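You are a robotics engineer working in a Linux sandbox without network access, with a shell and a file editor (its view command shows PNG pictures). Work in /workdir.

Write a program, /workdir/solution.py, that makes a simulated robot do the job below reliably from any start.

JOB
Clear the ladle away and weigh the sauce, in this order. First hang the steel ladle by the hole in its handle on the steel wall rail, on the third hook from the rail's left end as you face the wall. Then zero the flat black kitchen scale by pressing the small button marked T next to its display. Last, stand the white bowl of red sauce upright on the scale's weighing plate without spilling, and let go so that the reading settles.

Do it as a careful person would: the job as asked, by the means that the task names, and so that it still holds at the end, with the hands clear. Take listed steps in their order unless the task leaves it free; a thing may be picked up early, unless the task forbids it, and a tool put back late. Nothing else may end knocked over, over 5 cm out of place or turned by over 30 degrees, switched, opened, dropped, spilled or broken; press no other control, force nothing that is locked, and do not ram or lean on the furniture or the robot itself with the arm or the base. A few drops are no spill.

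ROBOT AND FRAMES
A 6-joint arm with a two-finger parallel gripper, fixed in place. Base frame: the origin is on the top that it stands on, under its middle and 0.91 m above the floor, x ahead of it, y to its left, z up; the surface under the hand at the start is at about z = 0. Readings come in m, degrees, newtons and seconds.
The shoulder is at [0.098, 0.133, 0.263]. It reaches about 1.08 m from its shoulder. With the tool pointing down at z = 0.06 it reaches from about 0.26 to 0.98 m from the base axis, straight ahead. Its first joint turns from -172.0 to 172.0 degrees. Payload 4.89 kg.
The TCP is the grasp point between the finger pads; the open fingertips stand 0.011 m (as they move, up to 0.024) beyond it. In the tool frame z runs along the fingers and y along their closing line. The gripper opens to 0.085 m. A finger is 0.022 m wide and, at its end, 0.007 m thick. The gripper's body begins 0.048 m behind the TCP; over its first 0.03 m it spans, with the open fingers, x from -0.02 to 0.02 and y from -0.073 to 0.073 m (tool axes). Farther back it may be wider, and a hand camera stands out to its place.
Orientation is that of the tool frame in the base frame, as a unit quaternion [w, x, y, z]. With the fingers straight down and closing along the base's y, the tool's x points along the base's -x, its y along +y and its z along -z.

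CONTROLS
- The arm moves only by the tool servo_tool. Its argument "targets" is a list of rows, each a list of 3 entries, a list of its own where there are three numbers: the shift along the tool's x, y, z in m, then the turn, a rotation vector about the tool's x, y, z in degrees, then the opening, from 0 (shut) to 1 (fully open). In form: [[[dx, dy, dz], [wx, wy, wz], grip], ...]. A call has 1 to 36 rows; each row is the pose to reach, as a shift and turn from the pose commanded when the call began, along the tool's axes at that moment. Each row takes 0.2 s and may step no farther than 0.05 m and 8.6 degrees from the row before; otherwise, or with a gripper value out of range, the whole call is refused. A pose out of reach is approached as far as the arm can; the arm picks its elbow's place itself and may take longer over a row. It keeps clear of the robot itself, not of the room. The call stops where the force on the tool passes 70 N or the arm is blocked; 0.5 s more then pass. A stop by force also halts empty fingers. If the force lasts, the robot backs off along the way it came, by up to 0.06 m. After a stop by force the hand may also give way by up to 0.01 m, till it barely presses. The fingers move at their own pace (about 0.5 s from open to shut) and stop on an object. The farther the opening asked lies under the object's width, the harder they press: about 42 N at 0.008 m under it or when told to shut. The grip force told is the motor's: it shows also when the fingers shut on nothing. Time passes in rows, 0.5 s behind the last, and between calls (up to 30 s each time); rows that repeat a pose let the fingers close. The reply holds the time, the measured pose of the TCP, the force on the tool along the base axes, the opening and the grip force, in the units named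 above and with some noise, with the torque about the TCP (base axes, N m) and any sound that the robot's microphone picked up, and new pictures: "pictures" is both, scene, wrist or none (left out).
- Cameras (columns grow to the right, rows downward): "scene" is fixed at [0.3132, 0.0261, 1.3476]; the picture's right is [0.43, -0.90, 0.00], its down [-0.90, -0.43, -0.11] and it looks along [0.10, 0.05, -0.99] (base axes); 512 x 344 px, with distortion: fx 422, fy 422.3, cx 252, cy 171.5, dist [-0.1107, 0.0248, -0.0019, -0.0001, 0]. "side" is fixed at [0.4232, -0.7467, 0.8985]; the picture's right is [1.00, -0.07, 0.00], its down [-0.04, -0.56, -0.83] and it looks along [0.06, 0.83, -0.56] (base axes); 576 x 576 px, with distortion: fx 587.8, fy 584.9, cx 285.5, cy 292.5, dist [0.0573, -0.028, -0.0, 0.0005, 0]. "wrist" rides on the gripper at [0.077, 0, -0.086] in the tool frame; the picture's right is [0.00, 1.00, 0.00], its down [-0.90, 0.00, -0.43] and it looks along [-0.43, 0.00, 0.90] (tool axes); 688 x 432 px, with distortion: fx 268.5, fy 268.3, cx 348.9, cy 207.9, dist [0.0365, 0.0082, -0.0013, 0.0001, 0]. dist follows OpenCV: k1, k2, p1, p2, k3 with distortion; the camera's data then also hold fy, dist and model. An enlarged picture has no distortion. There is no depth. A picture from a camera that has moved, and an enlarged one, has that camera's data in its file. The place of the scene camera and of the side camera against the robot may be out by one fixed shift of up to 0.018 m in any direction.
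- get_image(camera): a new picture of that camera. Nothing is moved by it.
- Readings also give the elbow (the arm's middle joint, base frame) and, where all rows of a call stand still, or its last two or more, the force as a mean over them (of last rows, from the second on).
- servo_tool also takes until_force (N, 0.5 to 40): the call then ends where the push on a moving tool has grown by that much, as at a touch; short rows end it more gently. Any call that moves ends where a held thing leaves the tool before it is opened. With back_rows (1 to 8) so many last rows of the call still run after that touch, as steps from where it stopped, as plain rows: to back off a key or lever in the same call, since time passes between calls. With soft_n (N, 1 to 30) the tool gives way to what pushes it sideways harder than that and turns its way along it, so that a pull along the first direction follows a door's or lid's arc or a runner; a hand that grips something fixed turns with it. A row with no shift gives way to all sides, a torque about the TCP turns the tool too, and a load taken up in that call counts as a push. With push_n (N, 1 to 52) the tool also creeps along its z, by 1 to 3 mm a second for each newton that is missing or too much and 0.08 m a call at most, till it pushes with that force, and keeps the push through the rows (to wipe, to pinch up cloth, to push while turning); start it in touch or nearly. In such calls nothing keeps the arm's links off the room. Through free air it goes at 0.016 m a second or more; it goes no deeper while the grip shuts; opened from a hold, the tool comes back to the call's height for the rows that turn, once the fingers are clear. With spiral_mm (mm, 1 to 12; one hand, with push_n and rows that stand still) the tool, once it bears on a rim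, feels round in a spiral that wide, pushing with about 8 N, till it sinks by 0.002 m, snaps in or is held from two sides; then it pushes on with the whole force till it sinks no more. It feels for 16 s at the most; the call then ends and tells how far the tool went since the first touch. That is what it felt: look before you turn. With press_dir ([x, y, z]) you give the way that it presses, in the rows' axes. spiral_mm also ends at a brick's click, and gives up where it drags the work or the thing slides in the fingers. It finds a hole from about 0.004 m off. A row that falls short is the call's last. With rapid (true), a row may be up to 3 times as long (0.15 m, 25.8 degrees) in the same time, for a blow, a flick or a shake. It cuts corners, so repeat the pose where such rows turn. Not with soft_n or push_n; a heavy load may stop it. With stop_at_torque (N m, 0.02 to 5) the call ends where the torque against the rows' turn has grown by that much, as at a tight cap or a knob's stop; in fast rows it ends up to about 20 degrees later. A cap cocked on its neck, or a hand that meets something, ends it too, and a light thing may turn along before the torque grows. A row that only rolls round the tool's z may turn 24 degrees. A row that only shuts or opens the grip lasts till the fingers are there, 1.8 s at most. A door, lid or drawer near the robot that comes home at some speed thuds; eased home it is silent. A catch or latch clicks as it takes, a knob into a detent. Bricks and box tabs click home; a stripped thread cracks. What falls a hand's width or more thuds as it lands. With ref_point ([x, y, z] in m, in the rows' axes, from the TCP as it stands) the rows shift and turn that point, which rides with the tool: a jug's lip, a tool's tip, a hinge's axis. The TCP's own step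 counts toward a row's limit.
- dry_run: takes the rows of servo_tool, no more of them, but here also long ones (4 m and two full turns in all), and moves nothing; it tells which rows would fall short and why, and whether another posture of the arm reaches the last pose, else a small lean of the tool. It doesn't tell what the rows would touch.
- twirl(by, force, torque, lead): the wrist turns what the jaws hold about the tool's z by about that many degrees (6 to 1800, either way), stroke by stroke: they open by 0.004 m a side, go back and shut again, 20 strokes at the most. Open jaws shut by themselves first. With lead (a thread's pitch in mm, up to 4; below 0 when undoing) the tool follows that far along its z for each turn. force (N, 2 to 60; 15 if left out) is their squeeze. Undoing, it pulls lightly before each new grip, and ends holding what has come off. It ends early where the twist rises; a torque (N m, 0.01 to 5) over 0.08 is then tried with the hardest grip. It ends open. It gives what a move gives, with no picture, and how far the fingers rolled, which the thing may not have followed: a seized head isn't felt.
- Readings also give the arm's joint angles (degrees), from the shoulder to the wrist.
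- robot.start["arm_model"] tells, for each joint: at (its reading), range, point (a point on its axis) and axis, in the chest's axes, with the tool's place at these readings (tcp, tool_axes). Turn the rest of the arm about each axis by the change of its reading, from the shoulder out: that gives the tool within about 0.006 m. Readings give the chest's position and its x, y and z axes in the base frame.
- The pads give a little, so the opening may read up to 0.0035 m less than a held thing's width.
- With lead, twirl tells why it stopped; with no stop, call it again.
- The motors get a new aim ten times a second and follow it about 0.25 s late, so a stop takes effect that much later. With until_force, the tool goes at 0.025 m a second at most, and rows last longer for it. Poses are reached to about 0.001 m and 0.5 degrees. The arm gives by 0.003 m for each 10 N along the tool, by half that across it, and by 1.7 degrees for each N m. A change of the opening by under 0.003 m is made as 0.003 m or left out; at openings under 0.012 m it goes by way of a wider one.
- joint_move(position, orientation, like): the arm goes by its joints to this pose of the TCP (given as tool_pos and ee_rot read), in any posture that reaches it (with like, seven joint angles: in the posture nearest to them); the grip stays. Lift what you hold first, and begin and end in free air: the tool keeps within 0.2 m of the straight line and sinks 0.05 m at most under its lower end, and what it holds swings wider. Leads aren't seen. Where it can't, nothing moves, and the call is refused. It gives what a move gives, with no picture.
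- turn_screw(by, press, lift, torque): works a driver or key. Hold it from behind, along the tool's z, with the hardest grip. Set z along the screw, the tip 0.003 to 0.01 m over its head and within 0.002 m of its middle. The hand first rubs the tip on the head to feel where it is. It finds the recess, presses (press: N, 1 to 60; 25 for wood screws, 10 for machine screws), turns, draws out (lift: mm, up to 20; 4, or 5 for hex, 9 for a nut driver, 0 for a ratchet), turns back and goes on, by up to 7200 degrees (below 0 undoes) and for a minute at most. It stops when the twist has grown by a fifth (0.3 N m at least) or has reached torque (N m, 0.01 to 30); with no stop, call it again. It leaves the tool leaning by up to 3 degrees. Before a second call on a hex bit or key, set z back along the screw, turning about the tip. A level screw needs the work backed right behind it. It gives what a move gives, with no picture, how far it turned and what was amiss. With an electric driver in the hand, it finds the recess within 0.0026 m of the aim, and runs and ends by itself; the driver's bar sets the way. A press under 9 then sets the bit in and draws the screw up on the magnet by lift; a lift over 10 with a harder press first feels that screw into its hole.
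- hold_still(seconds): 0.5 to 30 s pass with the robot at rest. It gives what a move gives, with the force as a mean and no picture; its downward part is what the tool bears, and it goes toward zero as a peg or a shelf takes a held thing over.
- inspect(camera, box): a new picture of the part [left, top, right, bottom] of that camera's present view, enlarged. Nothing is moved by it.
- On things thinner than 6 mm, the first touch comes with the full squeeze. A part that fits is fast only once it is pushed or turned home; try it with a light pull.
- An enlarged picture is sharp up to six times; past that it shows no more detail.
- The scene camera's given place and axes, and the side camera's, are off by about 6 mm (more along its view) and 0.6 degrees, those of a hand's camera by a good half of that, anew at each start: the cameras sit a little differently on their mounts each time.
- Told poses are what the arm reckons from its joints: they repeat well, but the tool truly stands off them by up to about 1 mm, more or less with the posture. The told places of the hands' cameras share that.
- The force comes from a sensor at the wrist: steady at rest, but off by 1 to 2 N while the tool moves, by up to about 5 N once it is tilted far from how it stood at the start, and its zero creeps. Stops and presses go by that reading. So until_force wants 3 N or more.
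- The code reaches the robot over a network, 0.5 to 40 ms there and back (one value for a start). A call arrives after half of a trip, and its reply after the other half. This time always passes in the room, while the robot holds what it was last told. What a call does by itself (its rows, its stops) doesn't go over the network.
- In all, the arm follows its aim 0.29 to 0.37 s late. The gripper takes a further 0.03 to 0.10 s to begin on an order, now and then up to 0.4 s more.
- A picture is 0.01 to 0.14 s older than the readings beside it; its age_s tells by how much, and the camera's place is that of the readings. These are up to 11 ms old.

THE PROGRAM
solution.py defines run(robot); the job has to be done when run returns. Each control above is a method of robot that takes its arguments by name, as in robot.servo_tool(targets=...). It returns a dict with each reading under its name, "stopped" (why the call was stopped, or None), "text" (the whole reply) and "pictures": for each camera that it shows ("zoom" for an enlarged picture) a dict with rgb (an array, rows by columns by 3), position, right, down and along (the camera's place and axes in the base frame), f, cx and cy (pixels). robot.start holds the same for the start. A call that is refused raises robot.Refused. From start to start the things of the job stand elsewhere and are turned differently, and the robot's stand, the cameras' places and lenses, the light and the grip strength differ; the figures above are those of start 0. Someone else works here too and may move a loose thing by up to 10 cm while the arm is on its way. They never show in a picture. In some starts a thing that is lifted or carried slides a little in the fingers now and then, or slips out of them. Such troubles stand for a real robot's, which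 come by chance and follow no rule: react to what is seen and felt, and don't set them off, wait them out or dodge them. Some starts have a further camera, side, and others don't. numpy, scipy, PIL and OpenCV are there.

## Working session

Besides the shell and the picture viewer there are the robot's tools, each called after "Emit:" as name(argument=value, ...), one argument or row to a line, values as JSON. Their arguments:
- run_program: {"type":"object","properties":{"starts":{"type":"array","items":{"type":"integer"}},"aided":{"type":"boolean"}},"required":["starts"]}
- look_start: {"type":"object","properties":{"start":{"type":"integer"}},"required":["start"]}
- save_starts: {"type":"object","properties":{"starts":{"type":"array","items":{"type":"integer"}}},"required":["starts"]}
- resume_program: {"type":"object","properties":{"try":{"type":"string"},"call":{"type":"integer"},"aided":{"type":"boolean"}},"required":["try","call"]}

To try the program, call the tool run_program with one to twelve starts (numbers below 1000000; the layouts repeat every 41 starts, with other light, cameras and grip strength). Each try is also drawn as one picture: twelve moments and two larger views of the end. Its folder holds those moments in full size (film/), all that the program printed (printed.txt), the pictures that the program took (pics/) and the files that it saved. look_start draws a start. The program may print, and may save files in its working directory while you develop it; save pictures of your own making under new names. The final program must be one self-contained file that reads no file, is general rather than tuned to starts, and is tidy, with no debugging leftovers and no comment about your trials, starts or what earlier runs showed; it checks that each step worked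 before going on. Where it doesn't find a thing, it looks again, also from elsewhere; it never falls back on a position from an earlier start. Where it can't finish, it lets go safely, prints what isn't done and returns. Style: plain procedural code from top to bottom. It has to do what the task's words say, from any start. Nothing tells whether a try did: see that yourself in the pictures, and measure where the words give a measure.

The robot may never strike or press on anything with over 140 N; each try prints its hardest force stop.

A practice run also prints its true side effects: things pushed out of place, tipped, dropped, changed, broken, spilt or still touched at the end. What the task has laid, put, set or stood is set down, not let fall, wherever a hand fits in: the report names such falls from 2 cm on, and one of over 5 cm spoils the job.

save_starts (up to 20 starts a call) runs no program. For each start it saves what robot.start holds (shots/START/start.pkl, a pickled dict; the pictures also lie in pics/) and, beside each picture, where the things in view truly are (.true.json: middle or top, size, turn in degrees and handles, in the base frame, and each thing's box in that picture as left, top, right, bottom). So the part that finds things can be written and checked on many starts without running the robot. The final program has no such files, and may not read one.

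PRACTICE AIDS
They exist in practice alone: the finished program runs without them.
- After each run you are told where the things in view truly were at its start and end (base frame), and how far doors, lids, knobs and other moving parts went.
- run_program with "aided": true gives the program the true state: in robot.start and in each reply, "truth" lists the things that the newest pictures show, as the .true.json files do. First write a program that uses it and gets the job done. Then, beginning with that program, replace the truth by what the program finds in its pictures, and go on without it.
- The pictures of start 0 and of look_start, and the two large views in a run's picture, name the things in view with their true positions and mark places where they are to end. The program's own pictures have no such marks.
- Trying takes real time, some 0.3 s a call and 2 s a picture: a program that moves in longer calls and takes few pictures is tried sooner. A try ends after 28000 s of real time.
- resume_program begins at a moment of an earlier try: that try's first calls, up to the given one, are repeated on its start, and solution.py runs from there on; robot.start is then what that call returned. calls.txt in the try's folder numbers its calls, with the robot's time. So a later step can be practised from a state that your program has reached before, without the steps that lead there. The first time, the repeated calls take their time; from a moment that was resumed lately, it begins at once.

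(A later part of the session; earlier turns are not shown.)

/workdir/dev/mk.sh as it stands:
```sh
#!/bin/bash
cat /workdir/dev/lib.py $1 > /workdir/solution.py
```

```bash
cd /workdir && wc -l src/*.py solution.py && cat src/p1.py && cat src/p2.py
```

```text
    32 src/dbg.py
    15 src/e10.py
    34 src/e8.py
    10 src/e9.py
    57 src/p1.py
   258 src/p2.py
   284 src/p3.py
   181 src/p4.py
   508 src/p5.py
  1320 solution.py
  2699 total
"""Hang the ladle on the third hook, zero the scale, and stand the bowl of sauce on it.

Places are in metres along the room's axes: the base frame, turned so that x runs along
the wall to the right and y points into it. Angles are in degrees. Things are found by
fitting their outlines to the edges in the wrist camera's pictures.
"""
from types import SimpleNamespace

import cv2
import numpy as np
from scipy.spatial.transform import Rotation

X, Y, Z = np.eye(3)

# The arm and its hand.
HUB = np.array([0.06, 0.0, 0.263])
UPPER_ARM, FOREARM, WRIST_OFFSET, WRIST_DROP, HAND_LENGTH = 0.425, 0.392, 0.134, 0.1, 0.242
JOINT_LOW = np.array([-170, -90, 8, -64, 8, -172])
JOINT_HIGH = np.array([170, 110, 157, 270, 165, 172])
CAMERA = np.array([0.077, 0.0, -0.086])
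FULL_OPENING = 0.085
FINGERTIP = 0.0245
MARGIN = 0.025

# What is known at present: the robot's last reply, the room, and the things found in it.
S = SimpleNamespace()


class Trouble(Exception):
    """A step that could not be done."""


# ---------------------------------------------------------------- geometry

def unit(v):
    return v / (np.linalg.norm(v, axis=-1, keepdims=True) + 1e-12)


def turn(axis, degrees):
    """Rotation matrices about one axis, for one angle or an array of them."""
    return Rotation.from_rotvec(np.radians(degrees)[..., None] * axis).as_matrix()


def heading(degrees):
    angle = np.radians(degrees)[..., None]
    return np.cos(angle) * X + np.sin(angle) * Y


def frame(z, x_hint):
    """The tool's axes, with the fingers along z and the camera on the side of x_hint."""
    z = unit(z)
    x = unit(x_hint - z * (x_hint @ z))
    return np.column_stack([x, np.cross(z, x), z])


def flat_distance(a, b):
    return np.linalg.norm((a - b)[..., :2], axis=-1)


# ---------------------------------------------------------------- the arm's model

def forward(q):
    """Key points of the arm and the tool's pose, for rows of six joint angles."""
    q1, q2, q3, q4, q5, q6 = np.radians(np.atleast_2d(q)).T[:, :, None]
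    out = (np.cos(q1) * X + np.sin(q1) * Y) @ S.axes
    side = np.cross(Z, out)
    hub = HUB @ S.axes + 0 * out
    elbow = hub + UPPER_ARM * (np.sin(q2) * out + np.cos(q2) * Z)
    wrist = elbow + FOREARM * (np.sin(q2 + q3) * out + np.cos(q2 + q3) * Z)
    link = np.cos(q2 + q3 - q4) * out - np.sin(q2 + q3 - q4) * Z
    centre = wrist + WRIST_OFFSET * side + WRIST_DROP * link
    z = np.cos(q5) * side - np.sin(q5) * np.cross(link, side)
    x = -np.cos(q6) * link - np.sin(q6) * np.cross(z, link)
    return SimpleNamespace(hub=hub, side=side, elbow=elbow, wrist=wrist, link=link, centre=centre,
                           p=centre + HAND_LENGTH * z, R=np.stack([x, np.cross(z, x), z], -1))


def inverse(p, R):
    """Joint angles for rows of tool poses, facing forward with the elbow up; NaN if there are none."""
    R = S.axes @ R.reshape(-1, 3, 3)
    x, z = R[..., 0], R[..., 2]
    v = np.atleast_2d(p) @ S.axes.T - HAND_LENGTH * z - HUB
    radius = np.hypot(v[:, 0], v[:, 1])
    q1 = np.arctan2(v[:, 1], v[:, 0]) - np.arcsin(WRIST_OFFSET / np.maximum(radius, WRIST_OFFSET))
    out = heading(np.degrees(q1))
    side = np.cross(Z, out)
    link = unit(np.cross(z, side))
    w = v - WRIST_DROP * link
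    reach, height = np.sum(w * out, 1), w[:, 2]
    bend = (reach ** 2 + height ** 2 - UPPER_ARM ** 2 - FOREARM ** 2) / (2 * UPPER_ARM * FOREARM)
    q3 = np.arccos(np.clip(bend, -1, 1))
    q2 = np.arctan2(reach, height) - np.arctan2(FOREARM * np.sin(q3), UPPER_ARM + FOREARM * np.cos(q3))
    q4 = q2 + q3 - np.arctan2(-link[:, 2], np.sum(link * out, 1))
    q5 = np.arccos(np.clip(np.sum(z * side, 1), -1, 1))
    q6 = np.arctan2(np.sum(x * np.cross(link, z), 1), -np.sum(x * link, 1))
    q = np.degrees(np.column_stack([q1, q2, q3, q4, q5, q6]))
    q[:, 3] = (q[:, 3] + 77) % 360 - 77
    q[(radius < WRIST_OFFSET + 0.02) | np.any((q < JOINT_LOW) | (q > JOINT_HIGH), 1)] = np.nan
    return q


def spheres(q, opening, load):
    """The arm as spheres: centres, radii and the part that each belongs to."""
    a = forward(q)
    w = opening / 2
    links = [('shoulder', a.hub, a.hub + 0.15 * a.side, 0.062, 4),
             ('upper arm', 0.8 * a.hub + 0.2 * a.elbow + 0.138 * a.side, a.elbow + 0.138 * a.side, 0.048, 9),
             ('elbow', a.elbow + 0.01 * a.side, a.elbow + 0.16 * a.side, 0.066, 4),
             ('forearm', a.elbow, a.wrist, 0.044, 11),
             ('wrist', a.wrist - 0.015 * a.side, a.wrist + WRIST_OFFSET * a.side, 0.048, 5),
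             ('wrist', a.centre - 0.125 * a.link, a.centre + 0.01 * a.link, 0.048, 5)]
    balls = [(part, c, r) for part, start, end, r, n in links for c in np.linspace(start, end, n)]
    hand = [('wrist', (0, 0, -0.27), 0.05), ('hand', (0.081, 0, -0.097), 0.022),
            ('hand', (0.05, 0, -0.115), 0.015), ('hand', (-0.043, 0, -0.11), 0.028)]
    hand += [('hand', (0, 0, z), 0.043) for z in np.linspace(-0.24, -0.09, 6)]
    for s in (-1, 1):
        hand += [('finger', (0, s * (w + 0.004), 0.012), 0.013), ('finger', (0, s * (w + 0.008), -0.012), 0.014),
                 ('hand', (0, s * (0.8 * w + 0.022), -0.038), 0.018), ('hand', (0, s * (0.4 * w + 0.036), -0.066), 0.022)]
    hand += [('load', c, r) for c, r in load]
    balls += [(part, a.p + a.R @ np.array(c), r) for part, c, r in hand]
    parts, centres, radii = zip(*balls)
    return np.stack(centres, 1), np.array(radii), np.array(parts)


def keep_out():
    """Upright boxes with rounded corners (low corner, high corner, rounding) that the arm avoids.

    The furniture is placed by the wall and the rail. Until the rail is found, it is taken
    to begin as near to the robot as it can.
    """
    x, y, far = 0.31 if S.hook is None else S.hook[0], S.wall, 3.0
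    boxes = {'counter': ((-far, -far, -far), (far, far, 0), 0),
             'wall': ((-far, y, -far), (far, far, far), 0),
             'cupboard': ((x + 0.05, y - 0.335, 0.6), (far, far, far), 0),
             'knobs': ((x + 0.38, y - 0.375, 0.68), (far, far, 0.76), 0),
             'rail': ((x - 0.26, y - 0.078, 0.51), (far, far, 0.585), 0),
             'shelf': ((-far, y - 0.22, 0.78), (x - 0.3, far, 0.84), 0),
             'bracket': ((-far, y - 0.07, 0.66), (x - 0.38, far, 0.8), 0),
             'bottles': ((-far, y - 0.14, 0), (x - 0.2, far, 0.27), 0),
             'blender': ((x + 0.4, y - 0.142, 0), (x + 0.46, y - 0.142, 0.39), 0.09),
             'mixer': ((x + 0.61, y - 0.48, 0), (far, far, 0.36), 0)}
    boxes.update(S.loose)
    return boxes


def box_distance(points, low, high, rounding):
    d = np.maximum(np.array(low) - points, points - np.array(high))
    flat = np.hypot(*np.maximum(d[..., :2], 0).T).T + np.minimum(d[..., :2].max(-1), 0) - rounding
    return np.hypot(np.maximum(flat, 0), np.maximum(d[..., 2], 0)) + np.minimum(np.maximum(flat, d[..., 2]), 0)


def stand_distance(points):
    """Distance to the robot's plate, column and camera pole."""
    points = points @ S.axes.T
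    return np.min([box_distance(points, (-0.125, -0.215, 0), (0.152, 0.13, 0.1), 0),
                   box_distance(points, (HUB[0], 0, 0), (HUB[0], 0, 0.33), 0.072),
                   box_distance(points, (-0.087, -0.16, 0), (-0.087, -0.16, 1.2), 0.03)], 0)


def clearance(q, touch=(), opening=None, load=None):
    """The arm's least distance to the room and to itself; fingers and load may meet the things in touch."""
    q = np.atleast_2d(q)
    opening = S.reply['width'] if opening is None else opening
    centres, radii, parts = spheres(np.nan_to_num(q), opening, S.load if load is None else load)
    outer = np.isin(parts, ('wrist', 'hand', 'finger', 'load'))
    gaps = [np.where(parts != 'shoulder', stand_distance(centres) - radii + 0.03 * ~outer, 1)]
    for name, box in keep_out().items():
        exempt = np.isin(parts, ('finger', 'load', 'hand' if name in ('ladle', 'bowl') else '')) & (name in touch)
        exempt |= (parts != 'load') & (name == 'over the bowl')
        exempt |= np.isin(parts, ('shoulder', 'upper arm')) & (name == 'bottles')
        gaps.append(np.where(exempt, 1, box_distance(centres, *box) - radii))
    for these, those in ((outer, np.isin(parts, ('shoulder', 'upper arm'))),
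                         (np.isin(parts, ('hand', 'finger', 'load')), np.isin(parts, ('elbow', 'forearm')))):
        between = np.linalg.norm(centres[:, these, None] - centres[:, None, those], axis=-1)
        gaps.append((between - radii[those]).min(2) - radii[these] + 0.01)
    return np.where(np.isnan(q[:, 0]), -1.0, np.hstack(gaps).min(1))


def room_at(p, R, touch=(), opening=None, load=None):
    return clearance(inverse(p, R), touch, opening, load)


def line(p0, R0, p1, R1, step):
    """The tool's poses along a straight move, after the first one."""
    spin = Rotation.from_matrix(R0.T @ R1).as_rotvec()
    n = int(max(np.linalg.norm(p1 - p0) / step, np.linalg.norm(spin) / min(0.12, 5 * step))) + 1
    share = np.arange(1, n + 1)[:, None] / n
    return p0 + share * (p1 - p0), R0 @ Rotation.from_rotvec(share * spin).as_matrix()


def room_along(p0, R0, p1, R1, touch=(), opening=None, load=None):
    """The least clearance on a straight move; negative where the arm cannot follow it."""
    q = inverse(*line(p0, R0, p1, R1, 0.015))
    return -1.0 if np.any(np.abs(np.diff(q, axis=0)) > 25) else clearance(q, touch, opening, load).min()


def plan(start, goal):
    """Joint waypoints from start to goal that keep clear of the room, or None."""
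    at_ends = np.minimum(clearance([start, goal]), MARGIN) - 0.003

    def free(a, b):
        q = np.linspace(a, b, int(np.abs(b - a).max() / 2.5) + 2)
        ramps = at_ends + 0.001 * np.abs(q[:, None] - np.array([start, goal]))[..., :5].max(2)
        return np.all(clearance(q) >= np.minimum(ramps.min(1), MARGIN))

    def branch(tree, i):
        return [] if i is None else branch(tree, tree[i][1]) + [tree[i][0]]

    def nearest(tree, q):
        return int(np.argmin([np.sum((node - q) ** 2) for node, _ in tree]))

    path = [start, goal] if free(start, goal) else None
    trees = [[(start, None)], [(goal, None)]]
    for k in range(0 if path else 2500):
        grown, other = trees[k % 2], trees[1 - k % 2]
        aim = start + S.random.random() * (goal - start) + S.random.normal(size=6) * min(15 + k / 8, 70)
        i = nearest(grown, aim)
        step = np.clip(aim, JOINT_LOW, JOINT_HIGH) - grown[i][0]
        new = grown[i][0] + step * min(1, 25 / (np.abs(step).max() + 1e-9))
        if free(grown[i][0], new):
            grown.append((new, i))
            j = nearest(other, new)
            if free(new, other[j][0]):
                path = branch(grown, len(grown) - 1) + branch(other, j)[::-1]
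                path = path[::-1] if k % 2 else path
                break
    if path is None:
        return None
    short, i = [start], 0
    while i < len(path) - 1:
        i = next(j for j in range(len(path) - 1, i, -1) if j == i + 1 or free(path[i], path[j]))
        short.append(path[i])
    return short


# ---------------------------------------------------------------- moving

def pose():
    w, x, y, z = S.reply['ee_rot']
    return np.array(S.reply['tool_pos']) @ S.axes, S.axes.T @ Rotation.from_quat([x, y, z, w]).as_matrix()


def joints():
    return np.delete(np.array(S.reply['joint angles'], float), 2)


def follow(points, turns, feel=None):
    """Lead the tool through these poses, ending early at a touch of `feel` newtons. True if it got there."""
    for k in range(0, len(points), 35):
        p, R = pose()
        shifts = (points[k:k + 35] - p) @ R
        spins = Rotation.from_matrix(R.T @ turns[k:k + 35]).as_rotvec(degrees=True)
        rows = [[shift.tolist(), spin.tolist(), S.grip] for shift, spin in zip(shifts, spins)]
        options = {'targets': rows, 'until_force': feel} if feel else {'targets': rows + rows[-1:]}
        S.reply = S.robot.servo_tool(**options)
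        if S.reply['stopped'] or np.linalg.norm(pose()[0] - points[k:k + 35][-1]) > 0.006:
            return False
    return True


def straight(p, R=None, step=0.03, feel=None):
    p0, R0 = pose()
    return follow(*line(p0, R0, p, R0 if R is None else R, step), feel)


def back_off(distance):
    p, R = pose()
    return straight(p - distance * R[:, 2], step=0.015)


def set_grip(opening):
    """Set the fingers to an opening in metres, and give the opening that they come to."""
    S.grip = opening / FULL_OPENING
    S.reply = S.robot.servo_tool(targets=[[[0, 0, 0], [0, 0, 0], S.grip]] * 3)
    return S.reply['width']


def rest(seconds=0.5):
    """Stand still, and give the upward force on the tool."""
    S.reply = S.robot.hold_still(seconds=seconds)
    return S.reply['force'][2]


def glide(goal):
    """Follow a line of joint angles with the tool, which is gentler than a move by the joints."""
    arm = forward(np.linspace(joints(), goal, 400))
    turned = Rotation.from_matrix(arm.R[:-1].transpose(0, 2, 1) @ arm.R[1:]).magnitude()
    way = np.cumsum(np.maximum(np.linalg.norm(np.diff(arm.p, axis=0), axis=1) / 0.03, turned / 0.1))
    rows = np.minimum(np.searchsorted(way, np.linspace(0, way[-1], int(way[-1]) + 2)[1:]) + 1, 399)
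    return follow(arm.p[rows], arm.R[rows])


def swing(goal):
    """Move by the joints to these angles, or glide there if that is refused."""
    arm = forward(goal)
    x, y, z, w = Rotation.from_matrix(S.axes @ arm.R[0]).as_quat().tolist()
    try:
        S.reply = S.robot.joint_move(position=(S.axes @ arm.p[0]).tolist(), orientation=[w, x, y, z],
                                     like=np.insert(goal, 2, 0).tolist())
    except S.robot.Refused:
        return glide(goal)
    return not S.reply['stopped']


def travel(p, R):
    """Go to a pose through free air. True if the tool got there."""
    goal = inverse(p, R)[0]
    path = None if np.isnan(goal[0]) else plan(joints(), goal)
    if path is None:
        return False
    for a, b in zip(path, path[1:]):
        legs = [b] if S.load else np.linspace(a, b, int((np.abs(b - a) / [35, 35, 35, 60, 60, 120]).max()) + 2)[1:]
        if not all(glide(q) if S.load else swing(q) for q in legs):
            return False
    return np.linalg.norm(pose()[0] - p) < 0.01
```

```bash
cd /workdir && cat src/p5.py && cat src/dbg.py mk.sh
```

```text
# ---------------------------------------------------------------- looking around

# Camera places over the counter and the spots that they face, from the foot of the third hook.
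OVERVIEWS = [((0.1, -0.55, 0.5), (0.1, -0.27)), ((0.04, -0.27, 0.36), (0.02, -0.17)), ((0.3, -0.5, 0.42), (0.33, -0.33)),
             ((0.22, -0.3, 0.42), (0.2, -0.12)), ((0.02, -0.45, 0.4), (-0.05, -0.4)), ((0.0, -0.33, 0.45), (-0.15, -0.15))]


def find_wall():
    """Turn the room's axes to the wall."""
    view = view_of(S.robot.start['pictures']['wrist'])
    for spin in (-90, -90, 90, 90, 0):
        direction, S.wall, clearness = wall_in(view)
        if clearness > 15.5:
            S.axes = turn(Z, direction - 90)
            return
        p, R = pose()
        straight(p, R @ turn(Z, spin * np.sign(joints()[5] or 1) / 2))
        view = picture()
    raise Trouble('the wall behind the counter was not found')


def find_hook():
    """Face the rail, learn how the camera sits on the hand, and count the hooks."""
    p, R = pose()
    clear = np.array([min(p[0], 0.36), min(p[1], S.wall - 0.42), p[2]])
    if np.abs(inverse(p, R)[0] - joints()).max() < 3 and room_along(p, R, clear, R) > -0.5:
        straight(clear)
    set_grip(FULL_OPENING)
    for x, back in ((0.34, 0.27), (0.28, 0.27), (0.42, 0.3), (0.34, 0.33), (0.22, 0.3)):
        if not travel(np.array([x, S.wall - back, 0.485]), frame(Y + 0.08 * Z, Z)):
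            continue
        if not S.camera_shift.any():
            shift, match = camera_shift_in(picture(hide_hand=False))
            S.camera_shift = shift * (match > 0.4)
        S.hook = third_hook_in(picture())
        if S.hook is not None:
            S.wall = S.hook[1] + 0.061
            return
    raise Trouble('the third hook was not found')


def counter_corners():
    return (0.08, S.wall - COUNTER_DEPTH), (S.hook[0] + 0.65, S.wall)


def note_bowl(view):
    """Keep the bowl's place if the picture shows it."""
    foot, match = bowl_in(view, *counter_corners())
    if match > 0.4:
        S.bowl = foot
        S.loose['bowl'] = foot, foot + RIM_HEIGHT * Z, RIM_RADIUS
        S.loose['over the bowl'] = foot, foot + Z, RIM_RADIUS
    return match > 0.4


def note_scale(place, match):
    """Keep the scale's place if it fits well."""
    if match > 0.42:
        S.scale = place
        body = rectangle(*SCALE_BODY, 2)[0] @ turn(Z, place[2]).T + np.append(place[:2], SCALE_TOP)
        S.loose['scale'] = body.min(0) - Z, body.max(0), 0.005
    return match > 0.42


def overview(number):
    """A picture of the counter from one of the places above it, or from the next one that can be reached."""
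    set_grip(FULL_OPENING)
    for k in range(number, number + len(OVERVIEWS)):
        camera, spot = [S.hook * (1, 1, 0) + np.append(point, 0)[:3] for point in OVERVIEWS[k % len(OVERVIEWS)]]
        R = frame(spot - camera, Y) @ turn(Y, 13.0)
        if room_at(camera - R @ CAMERA, R)[0] > 0.01 and travel(camera - R @ CAMERA, R):
            view = counter_picture()
            note_scale(*scale_in(view, *counter_corners()))
            note_bowl(view)
            return view
    raise Trouble('the arm cannot get over the counter')


def survey():
    """Find the scale and the bowl, and give a first place for the ladle if it shows."""
    best = None, 0.4
    for number in range(2 * len(OVERVIEWS)):
        best = max(best, ladle_in(overview(number), *counter_corners()), key=lambda fit: fit[1])
        if S.scale is not None and S.bowl is not None:
            return best[0]
    raise Trouble('the scale or the bowl was not found')


def look_at(spot, side, distance=0.16):
    """A close picture of a spot, with the camera towards the heading `side` of the hand if there is room."""
    set_grip(FULL_OPENING)
    choices = [(spin, tilt, towards) for spin in range(-180, 180, 30) for tilt, towards in
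               [(0, 0)] + [(tilt, towards) for tilt in (15, 30) for towards in range(0, 360, 60)]]
    turns = np.array([turn(heading(towards), tilt) @ frame(-Z, heading(side + spin)) for spin, tilt, towards in choices])
    points = spot - turns @ (-0.02, 0, distance) + S.random.normal(0, 0.008, 3)
    room = room_at(points, turns)
    merit = np.minimum(room, 0.025) - np.abs(choices) @ (0.00005, 0.0002, 0)
    for k in np.argsort(-merit)[:6]:
        if room[k] > 0.005 and travel(points[k], turns[k]):
            return counter_picture()
    raise Trouble('the camera cannot get near enough')


# ---------------------------------------------------------------- handling the ladle

LADLE_OPENING = 0.04
# The ladle as spheres in its own axes.
LADLE_BALLS = [((-0.05, 0, -0.002), 0.015), ((-0.02, 0, 0.004), 0.01), ((0.02, 0, -0.004), 0.01),
               ((0.05, 0, -0.01), 0.01), ((0.08, 0, -0.013), 0.01), ((0.118, 0, 0.013), 0.031)]
# Places for the curl, from the hook: before its tip, over its bend, and just past resting on it.
BEFORE_HOOK, OVER_HOOK, ON_HOOK = np.array([(0, -0.045, 0.027), (0, 0, 0.027), (0, 0, -0.003)])


def find_ladle(expected):
    """The ladle's place on the counter, once a close look has confirmed it."""
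    for number in range(2 * len(OVERVIEWS)):
        for _ in range(0 if expected is None else 3):
            p, R = lying(expected)
            view = look_at(p[0] + 0.035 * R[0, :, 0], expected[2] + 180)
            note_bowl(view)
            place, match = ladle_in(view, p[0] - 0.25, p[0] + 0.25, expected)
            dlog('ladle', place, match)
            if match < 0.35:
                break
            if flat_distance(place, expected) < 0.03 and abs((place[2] - expected[2] + 180) % 360 - 180) < 20:
                return place
            expected = place
        place, match = ladle_in(overview(number), *counter_corners())
        dlog('ladle far', place, match)
        expected = place if match > 0.35 else None
    raise Trouble('the ladle was not found')


def on_its_side(roll):
    return 38 < abs(roll) < 135


def lowest_fingertip(R, opening):
    """How far the fingers reach below the tool's point, for rows of its axes."""
    return np.abs(R[..., 2, :]) @ (0.011, opening / 2 + 0.007, FINGERTIP - 0.0135 * (opening / FULL_OPENING) ** 2)


def handle_grips(places, flip, tilt):
    """Tool poses that take the handle of a ladle at rows of places.

    The hand leans towards the curl by `tilt`, and the camera is on the curl's side unless `flip` is set.
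    """
    p, _ = lying(places)
    R = turn(Z, np.atleast_2d(places)[:, 2]) @ turn(Y, -tilt) @ frame(-Z, X if flip else -X)
    height = np.maximum(lowest_fingertip(R, 0.003), lowest_fingertip(R, LADLE_OPENING)) + 0.0025
    return p + R[..., 2] * ((height - p[:, 2]) / R[:, 2, 2])[:, None], R


def grip_room(p, R):
    """The clearance for taking or leaving the ladle with the tool at rows of poses."""
    return np.min([room_at(p - back * R[..., 2], R, ('counter',), LADLE_OPENING, []) for back in (0, 0.03, 0.07)], 0)


def best_grip(place, flips, tilts):
    """The clearance and the tool's pose for the best of these grips; earlier ones are preferred."""
    grips = [handle_grips(place, flip, tilt) for flip in flips for tilt in tilts]
    p, R = [np.concatenate(part) for part in zip(*grips)]
    room = grip_room(p, R)
    k = np.argmax(np.minimum(room, 0.016) - 0.0003 * np.arange(len(p)))
    return room[k], p[k], R[k]


def note_hold(p, R):
    """Keep the ladle's origin and axes in the tool's axes."""
    S.hold = p, R
    S.load = [(p + R @ centre, radius) for centre, radius in LADLE_BALLS]


def holding():
    """Whether there is still something between the fingers."""
    rest()
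    if S.reply['width'] < 0.0015:
        S.load = []
    return bool(S.load)


def release(opening, back):
    set_grip(opening)
    S.load = []
    back_off(back)


def take_ladle(place, p, R):
    """Grip the handle with the tool at this pose. True if the fingers have it as expected."""
    set_grip(LADLE_OPENING)
    if not travel(p - 0.06 * R[:, 2], R):
        return False
    straight(p, R, 0.01, feel=4)
    if np.linalg.norm(pose()[0] - p) < 0.004:
        width = set_grip(0)
        faces = 0.0015 < width < 0.008
        if faces or 0.011 < width < 0.021:
            roll = np.copysign(90, place[3]) if faces else 180 * round(place[3] / 180)
            origin, axes = lying(np.append(place[:3], roll))
            note_hold((origin[0] - p) @ R, R.T @ axes[0])
            return True
    release(LADLE_OPENING, 0.07)
    return False


def free_spots(near):
    """Rows of x, y and heading for the ladle, the nearest first, that are in the open and easy to grip."""
    grid = np.mgrid[-0.1:0.26:0.04, -0.42:-0.1:0.04, 0:360:30].reshape(3, -1).T + (S.hook[0], S.hook[1], 0)
    spots = np.vstack([near[:3], grid])
    p, R = lying(np.insert(spots, 3, 0, 1))
    balls = p[:, None] + np.array([centre for centre, _ in LADLE_BALLS]) @ R.transpose(0, 2, 1)
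    gaps = [box_distance(balls * (1, 1, 0), *box) for name, box in keep_out().items() if name != 'counter']
    gaps += [stand_distance(balls), balls[..., 1] - (S.wall - COUNTER_DEPTH) - 0.02]
    spots = spots[np.min(gaps, (0, 2)) > 0.065]
    spots = spots[grip_room(*handle_grips(np.insert(spots, 3, 55, 1), False, 20)) > 0.012]
    return spots[np.argsort(flat_distance(spots, near) + 0.001 * np.abs((spots[:, 2] - near[2] + 180) % 360 - 180))]


def lay_ladle_down(near, rolls):
    """Lay the held ladle on a free spot with one of these rolls. Gives the place where it should come to lie."""
    places = np.array([np.append(spot, roll) for spot in free_spots(near)[:60] for roll in rolls]).reshape(-1, 4)
    origins, axes = lying(places)
    turns = axes @ S.hold[1].T
    points = origins - turns @ S.hold[0] - 0.002 * Z
    points[:, 2] = np.maximum(points[:, 2], lowest_fingertip(turns, LADLE_OPENING) + 0.001)
    for k in np.nonzero(grip_room(points, turns) > 0.005)[0][:5]:
        p, R = pose()
        if flat_distance(p, points[k]) < 0.03 and p[2] < 0.06 and np.trace(R.T @ turns[k]) > 2.2:
            arrived = straight(points[k] + 0.005 * Z, turns[k], 0.01)
        else:
            arrived = straight(p + max(0.1 - p[2], 0) * Z, step=0.015) and travel(points[k] + 0.06 * Z, turns[k])
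        if not holding():
            return None
        if arrived:
            straight(points[k], turns[k], 0.01, feel=3)
            release(LADLE_OPENING, 0.07)
            return np.append(places[k, :3], np.copysign(70, (places[k, 3] + 180) % 360 - 180))
    raise Trouble('there is no room to lay the ladle down')


def see_curl(view, side):
    """The grip as the picture shows it, or None."""
    grip, match = curl_in(view, side)
    dlog('curl', grip, match, pose()[0] + pose()[1] @ grip[:3] - S.hook)
    if match < 0.36:
        return None
    p, R = held(grip, side)
    note_hold(p[0], R[0])
    return grip


def hanging_pose(side, offset):
    """The tool's pose that holds the ladle upright with its curl at this offset from the hook, or None."""
    leans = np.array([0, -4, 4, -8, -12, 8, -16])
    turns = turn(X, leans) @ np.column_stack([-Z, -side * Y, -side * X]) @ S.hold[1].T
    points = S.hook - turns @ (S.hold[0] + S.hold[1] @ CURL)
    room = np.min([room_at(points + at, turns, ('rail',), LADLE_OPENING) for at in (BEFORE_HOOK, OVER_HOOK, ON_HOOK)], 0)
    k = np.argmax(np.minimum(room, 0.008) - 0.0002 * np.abs(leans))
    dlog('hang room', room)
    return (points[k] + offset, turns[k]) if room[k] > 0 else None


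def curl_from_hook():
    p, R = pose()
    return p + R @ (S.hold[0] + S.hold[1] @ CURL) - S.hook


def bring_to_hook(side):
    """Carry the curl over the hook's tip and lower it onto the bend. True once it rests there."""
    goal = hanging_pose(side, BEFORE_HOOK - 0.03 * Y)
    if goal is None or not travel(*goal):
        return False
    aim = BEFORE_HOOK
    for _ in range(12):
        goal = hanging_pose(side, aim)
        if goal is None:
            break
        if aim is ON_HOOK:
            straight(pose()[0] + ON_HOOK - curl_from_hook(), step=0.005, feel=3)
        else:
            straight(*goal, step=0.01, feel=3)
        if not holding():
            return False
        view = picture()
        hook, match = hook_near(view, S.hook)
        dlog('hook', hook - S.hook, match)
        if aim is BEFORE_HOOK and match > 0.15 and np.linalg.norm(hook - S.hook) < 0.008:
            S.hook = hook
        seen = see_curl(view, side) is not None
        off = curl_from_hook()
        over_bend = np.abs(off[:2]).max() < 0.0045 and off[2] > -0.006
        if aim is ON_HOOK and over_bend and (off[2] < 0.008 or not seen):
            return True
        if not seen:
            aim = BEFORE_HOOK
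        elif aim is BEFORE_HOOK:
            aim = OVER_HOOK if np.linalg.norm(off - BEFORE_HOOK) < 0.008 else BEFORE_HOOK
        else:
            aim = ON_HOOK if over_bend else OVER_HOOK if aim is ON_HOOK or off[1] > -0.008 else BEFORE_HOOK
    straight(pose()[0] + max(OVER_HOOK[2] - curl_from_hook()[2], 0) * Z, step=0.005, feel=4)
    straight(pose()[0] - 0.08 * Y, step=0.01, feel=4)
    return False


def ladle_hangs():
    """Look at the hook from a little way off."""
    set_grip(FULL_OPENING)
    for offset in ((0, -0.2, -0.08), (-0.04, -0.17, -0.1), (0.04, -0.22, -0.1)):
        if travel(S.hook + offset, frame(Y, Z)):
            rest(1.5)
            swing, match = hanging_match(picture(), S.hook)
            dlog('hangs', swing, match)
            if match > 0.33:
                return True
    return False


def hang_ladle(expected):
    """Turn the ladle onto its side, since only a grip on the handle's faces can hang it, and hang it."""
    for _ in range(14):
        place = find_ladle(expected)
        expected = place
        room, p, R = best_grip(place, (False,), (20, 12, 28, 5))
        ready = on_its_side(place[3]) and room > 0.004
        if not ready:
            room, p, R = best_grip(place, (False, True), (0, 15, -15, 30, -30))
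        dlog('grip room', ready, room)
        if room < -0.004:
            raise Trouble('there is no room to grip the ladle')
        if not take_ladle(place, p, R):
            continue
        side = 1 if place[3] > 0 else -1
        if S.reply['width'] > 0.008:
            expected = lay_ladle_down(place, (30, -30) if abs(place[3]) < 90 else (140, -140))
            continue
        if ready and straight(pose()[0] + 0.05 * Z, step=0.01) and see_curl(picture(), side) is not None:
            if straight(pose()[0] + 0.05 * Z, step=0.015) and bring_to_hook(side):
                release(0.034, 0.07)
                S.loose['ladle'] = S.hook - (0.05, 0.035, 0.21), S.hook + (0.05, 0.035, 0), 0
                if ladle_hangs():
                    return
                del S.loose['ladle']
        expected = lay_ladle_down(place, (80 * side,)) if holding() else None
    raise Trouble('the ladle could not be hung')


# ---------------------------------------------------------------- the scale and the bowl

BOWL_OPENING = 0.034
CARRY_HEIGHT = 0.04


def find_scale():
    """Confirm the scale's place from close by."""
    for number in range(len(OVERVIEWS)):
        view = look_at(np.append(S.scale[:2], SCALE_TOP) - 0.04 * heading(S.scale[2] + 90), S.scale[2] + 90, 0.19)
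        note_bowl(view)
        if note_scale(*fit_scale(view, S.scale)):
            return
        overview(number)
    raise Trouble('the scale was not found')


def zero_scale():
    """Press the T button with the shut fingers until it clicks."""
    for _ in range(4):
        find_scale()
        p = np.append(S.scale[:2], SCALE_TOP) + turn(Z, S.scale[2]) @ BUTTON + FINGERTIP * Z
        turns = np.array([frame(-Z, heading(S.scale[2] + spin)) for spin in (90, 0, 180, 270)])
        room = room_at(np.tile(p, (4, 1)), turns, ('scale', 'counter'), 0.0)
        R = turns[np.argmax(np.minimum(room, 0.012))]
        set_grip(0)
        if not travel(p + 0.05 * Z, R):
            continue
        straight(p + 0.015 * Z, R, 0.015, feel=4)
        straight(p - 0.008 * Z, R, 0.003, feel=8)
        clicked = 'click' in S.reply['text'] and abs(pose()[0][2] - p[2]) < 0.006
        dlog('press', pose()[0] - p, clicked)
        back_off(0.06)
        if clicked:
            return
    raise Trouble('the T button did not click')


def find_bowl():
    """Confirm the bowl's place from close by."""
    for number in range(2 * len(OVERVIEWS)):
        before = S.bowl
        view = look_at(S.bowl + RIM_HEIGHT * Z, 90)
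        if not note_bowl(view):
            overview(number)
        elif flat_distance(S.bowl, before) < 0.04:
            return view
    raise Trouble('the bowl was not found')


def bowl_route():
    """A grip on the bowl's rim, and the turn that lets the arm carry it straight to the weighing plate."""
    plate, lift = np.append(S.scale[:2], SCALE_TOP), CARRY_HEIGHT * Z
    touch = ('counter', 'scale', 'bowl', 'over the bowl')
    routes = []
    for degrees in np.arange(0, 360, 15) + S.random.uniform(0, 15):
        out = heading(degrees)
        for side in (1, -1):
            R = frame(-Z - 0.306 * out, side * np.cross(Z, out))
            reach = (RIM_RADIUS - 0.003) * out + (RIM_HEIGHT - 0.002) * Z
            spins = turn(Z, np.array([0, 30, -30, 60, -60]))
            points = np.vstack([S.bowl + reach, plate + spins @ reach])
            turns = np.concatenate([R[None], spins @ R])
            room = np.minimum(*[room_at(points - back * turns[..., 2], turns, touch, BOWL_OPENING) for back in (0, 0.08)])
            effort = np.abs(np.nan_to_num(inverse(points[0], R)[0]) - joints()).max()
            routes += [(min(room[0], room[k], 0.03) - 0.00002 * effort - 0.001 * k, points[0], R, points[k], turns[k])
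                       for k in range(1, 6)]
    for merit, p, R, goal, turned in sorted(routes, key=lambda route: -route[0])[:40]:
        load = [((S.bowl + 0.04 * Z - p) @ R, RIM_RADIUS)]
        if merit > -0.005 and room_along(p + lift, R, goal + lift, turned, touch, 0.012, load) > 0.003:
            return p, R, turned, load
    raise Trouble('there is no room to carry the bowl to the scale')


def held_bowl(foot):
    """The place of the held bowl's foot in the tool's axes, as a new picture shows it, or else as it was."""
    p, R = pose()
    view = counter_picture()
    place, _ = climb(lambda feet: bowl_match(view, feet, 3), p + R @ foot, [0.005] * 3, 4)
    place, match = climb(lambda feet: bowl_match(view, feet, 1.5), place, [0.002] * 3, 4)
    dlog('held bowl', (place - p) @ R - foot, match)
    return (place - p) @ R if match > 0.25 else foot


def set_bowl_down():
    """Lower the bowl until it stands, and let go."""
    p, _ = pose()
    straight(p * (1, 1, 0) + (RIM_HEIGHT - 0.008) * Z, step=0.004, feel=4)
    set_grip(S.reply['width'] + 0.003)
    release(BOWL_OPENING, 0.09)


def carry_bowl():
    """Take the bowl by its rim and stand it on the weighing plate."""
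    p, R, turned, load = bowl_route()
    set_grip(BOWL_OPENING)
    if not travel(p - 0.08 * R[:, 2], R):
        return
    if not straight(p, R, 0.01, feel=3) or not 0.004 < set_grip(0) < 0.02:
        release(BOWL_OPENING, 0.09)
        return
    S.load, foot = load, (S.bowl - p) @ R
    straight(p + (CARRY_HEIGHT - S.bowl[2] / 2) * Z, R, 0.005)
    for _ in range(5):
        if not holding():
            release(BOWL_OPENING, 0.06)
            return
        foot = held_bowl(foot)
        goal = np.append(S.scale[:2], CARRY_HEIGHT) - turned @ foot
        if flat_distance(goal, pose()[0]) < 0.006:
            break
        straight(goal, turned, 0.01, feel=5)
    p, R = pose()
    S.bowl = (p + R @ foot) * (1, 1, 0)
    set_bowl_down()
    S.loose['bowl'] = S.bowl, S.bowl + (SCALE_TOP + RIM_HEIGHT) * Z, RIM_RADIUS


def weigh_bowl():
    for _ in range(8):
        view = find_bowl()
        note_scale(*fit_scale(view, S.scale))
        dlog('bowl', S.bowl, S.scale)
        if flat_distance(S.bowl, S.scale) < 0.02:
            return
        carry_bowl()
    raise Trouble('the bowl could not be stood on the scale')


# ---------------------------------------------------------------- the job

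def let_go_safely():
    """Set down whatever is held, and lift the hand clear."""
    if S.load and holding():
        p, R = pose()
        straight(np.append(p[:2], lowest_fingertip(R, LADLE_OPENING) + 0.002), step=0.01, feel=4)
        release(LADLE_OPENING, 0.06)
    p, R = pose()
    if p[2] < 0.15:
        straight(p + 0.08 * Z, feel=5)


def run(robot):
    S.robot, S.reply, S.random = robot, robot.start, np.random.default_rng(0)
    S.axes, S.camera_shift, S.grip = np.eye(3), np.zeros(3), 1.0
    S.hook = S.bowl = S.scale = S.wood = None
    S.load, S.loose = [], {}
    undone = ['hanging the ladle', 'zeroing the scale', 'weighing the bowl']
    try:
        find_wall()
        find_hook()
        hang_ladle(survey())
        undone.pop(0)
        zero_scale()
        undone.pop(0)
        weigh_bowl()
        print('Done: the ladle hangs on the third hook, the scale was zeroed, and the bowl stands on it.')
    except (Trouble, robot.Refused) as trouble:
        print(f'Not done: {", ".join(undone)} ({trouble}).')
        let_go_safely()


# ======== development wrapper ========
import pickle as _pk, time as _tm
_run = run
import builtins as _b
_log = open('log.txt', 'w', buffering=1)
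def dlog(*a): _b.print(*a, file=_log)
def print(*a): _b.print(*a); dlog(*a)
class _Spy:
    def __init__(s, r): s.r = r; s.start = r.start; s.Refused = r.Refused; s.n = 0
    def __getattr__(s, name):
        def f(**k):
            try: out = getattr(s.r, name)(**k)
            except s.r.Refused as e:
                dlog('  REFUSED', name, e); raise
            if name in ('get_image', 'inspect'):
                s.n += 1
                import inspect as _i
                who = '>'.join(fr.function for fr in _i.stack()[1:5][::-1] if fr.function not in ('run', 'picture','<module>','_run_code','<listcomp>'))
                pic = list(out['pictures'].values())[0]
                d = dict(pic); d['rgb'] = cv2.imencode('.png', pic['rgb'])[1]
                _pk.dump(dict(pic=d, r={a: b for a, b in S.reply.items() if a != 'pictures'}, truth=out.get('truth'), who=who,
                              S={a: b for a, b in vars(S).items() if a not in ('robot', 'reply', 'random')}), open('v%02d.pkl' % s.n, 'wb'))
                dlog('  pic', s.n, who)
            else:
                dlog('  %s t=%.0f' % (name[:5], out['time']), np.round(np.array(out['tool_pos']) @ getattr(S,'axes',np.eye(3)), 3), np.round(out['joint angles']).astype(int), 'w', out['width'], 'F', out['force'], (out['stopped'] or '')[:110], [l for l in out['text'].split('\n') if l.startswith('heard')] or '')
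            return out
        return f
def run(robot):
    np.set_printoptions(precision=4, suppress=True, linewidth=200)
    _run(_Spy(robot))
cd /workdir; cat src/p1.py src/p2.py src/p3.py src/p4.py src/p5.py src/dbg.py > solution.py; python -m py_compile solution.py
```

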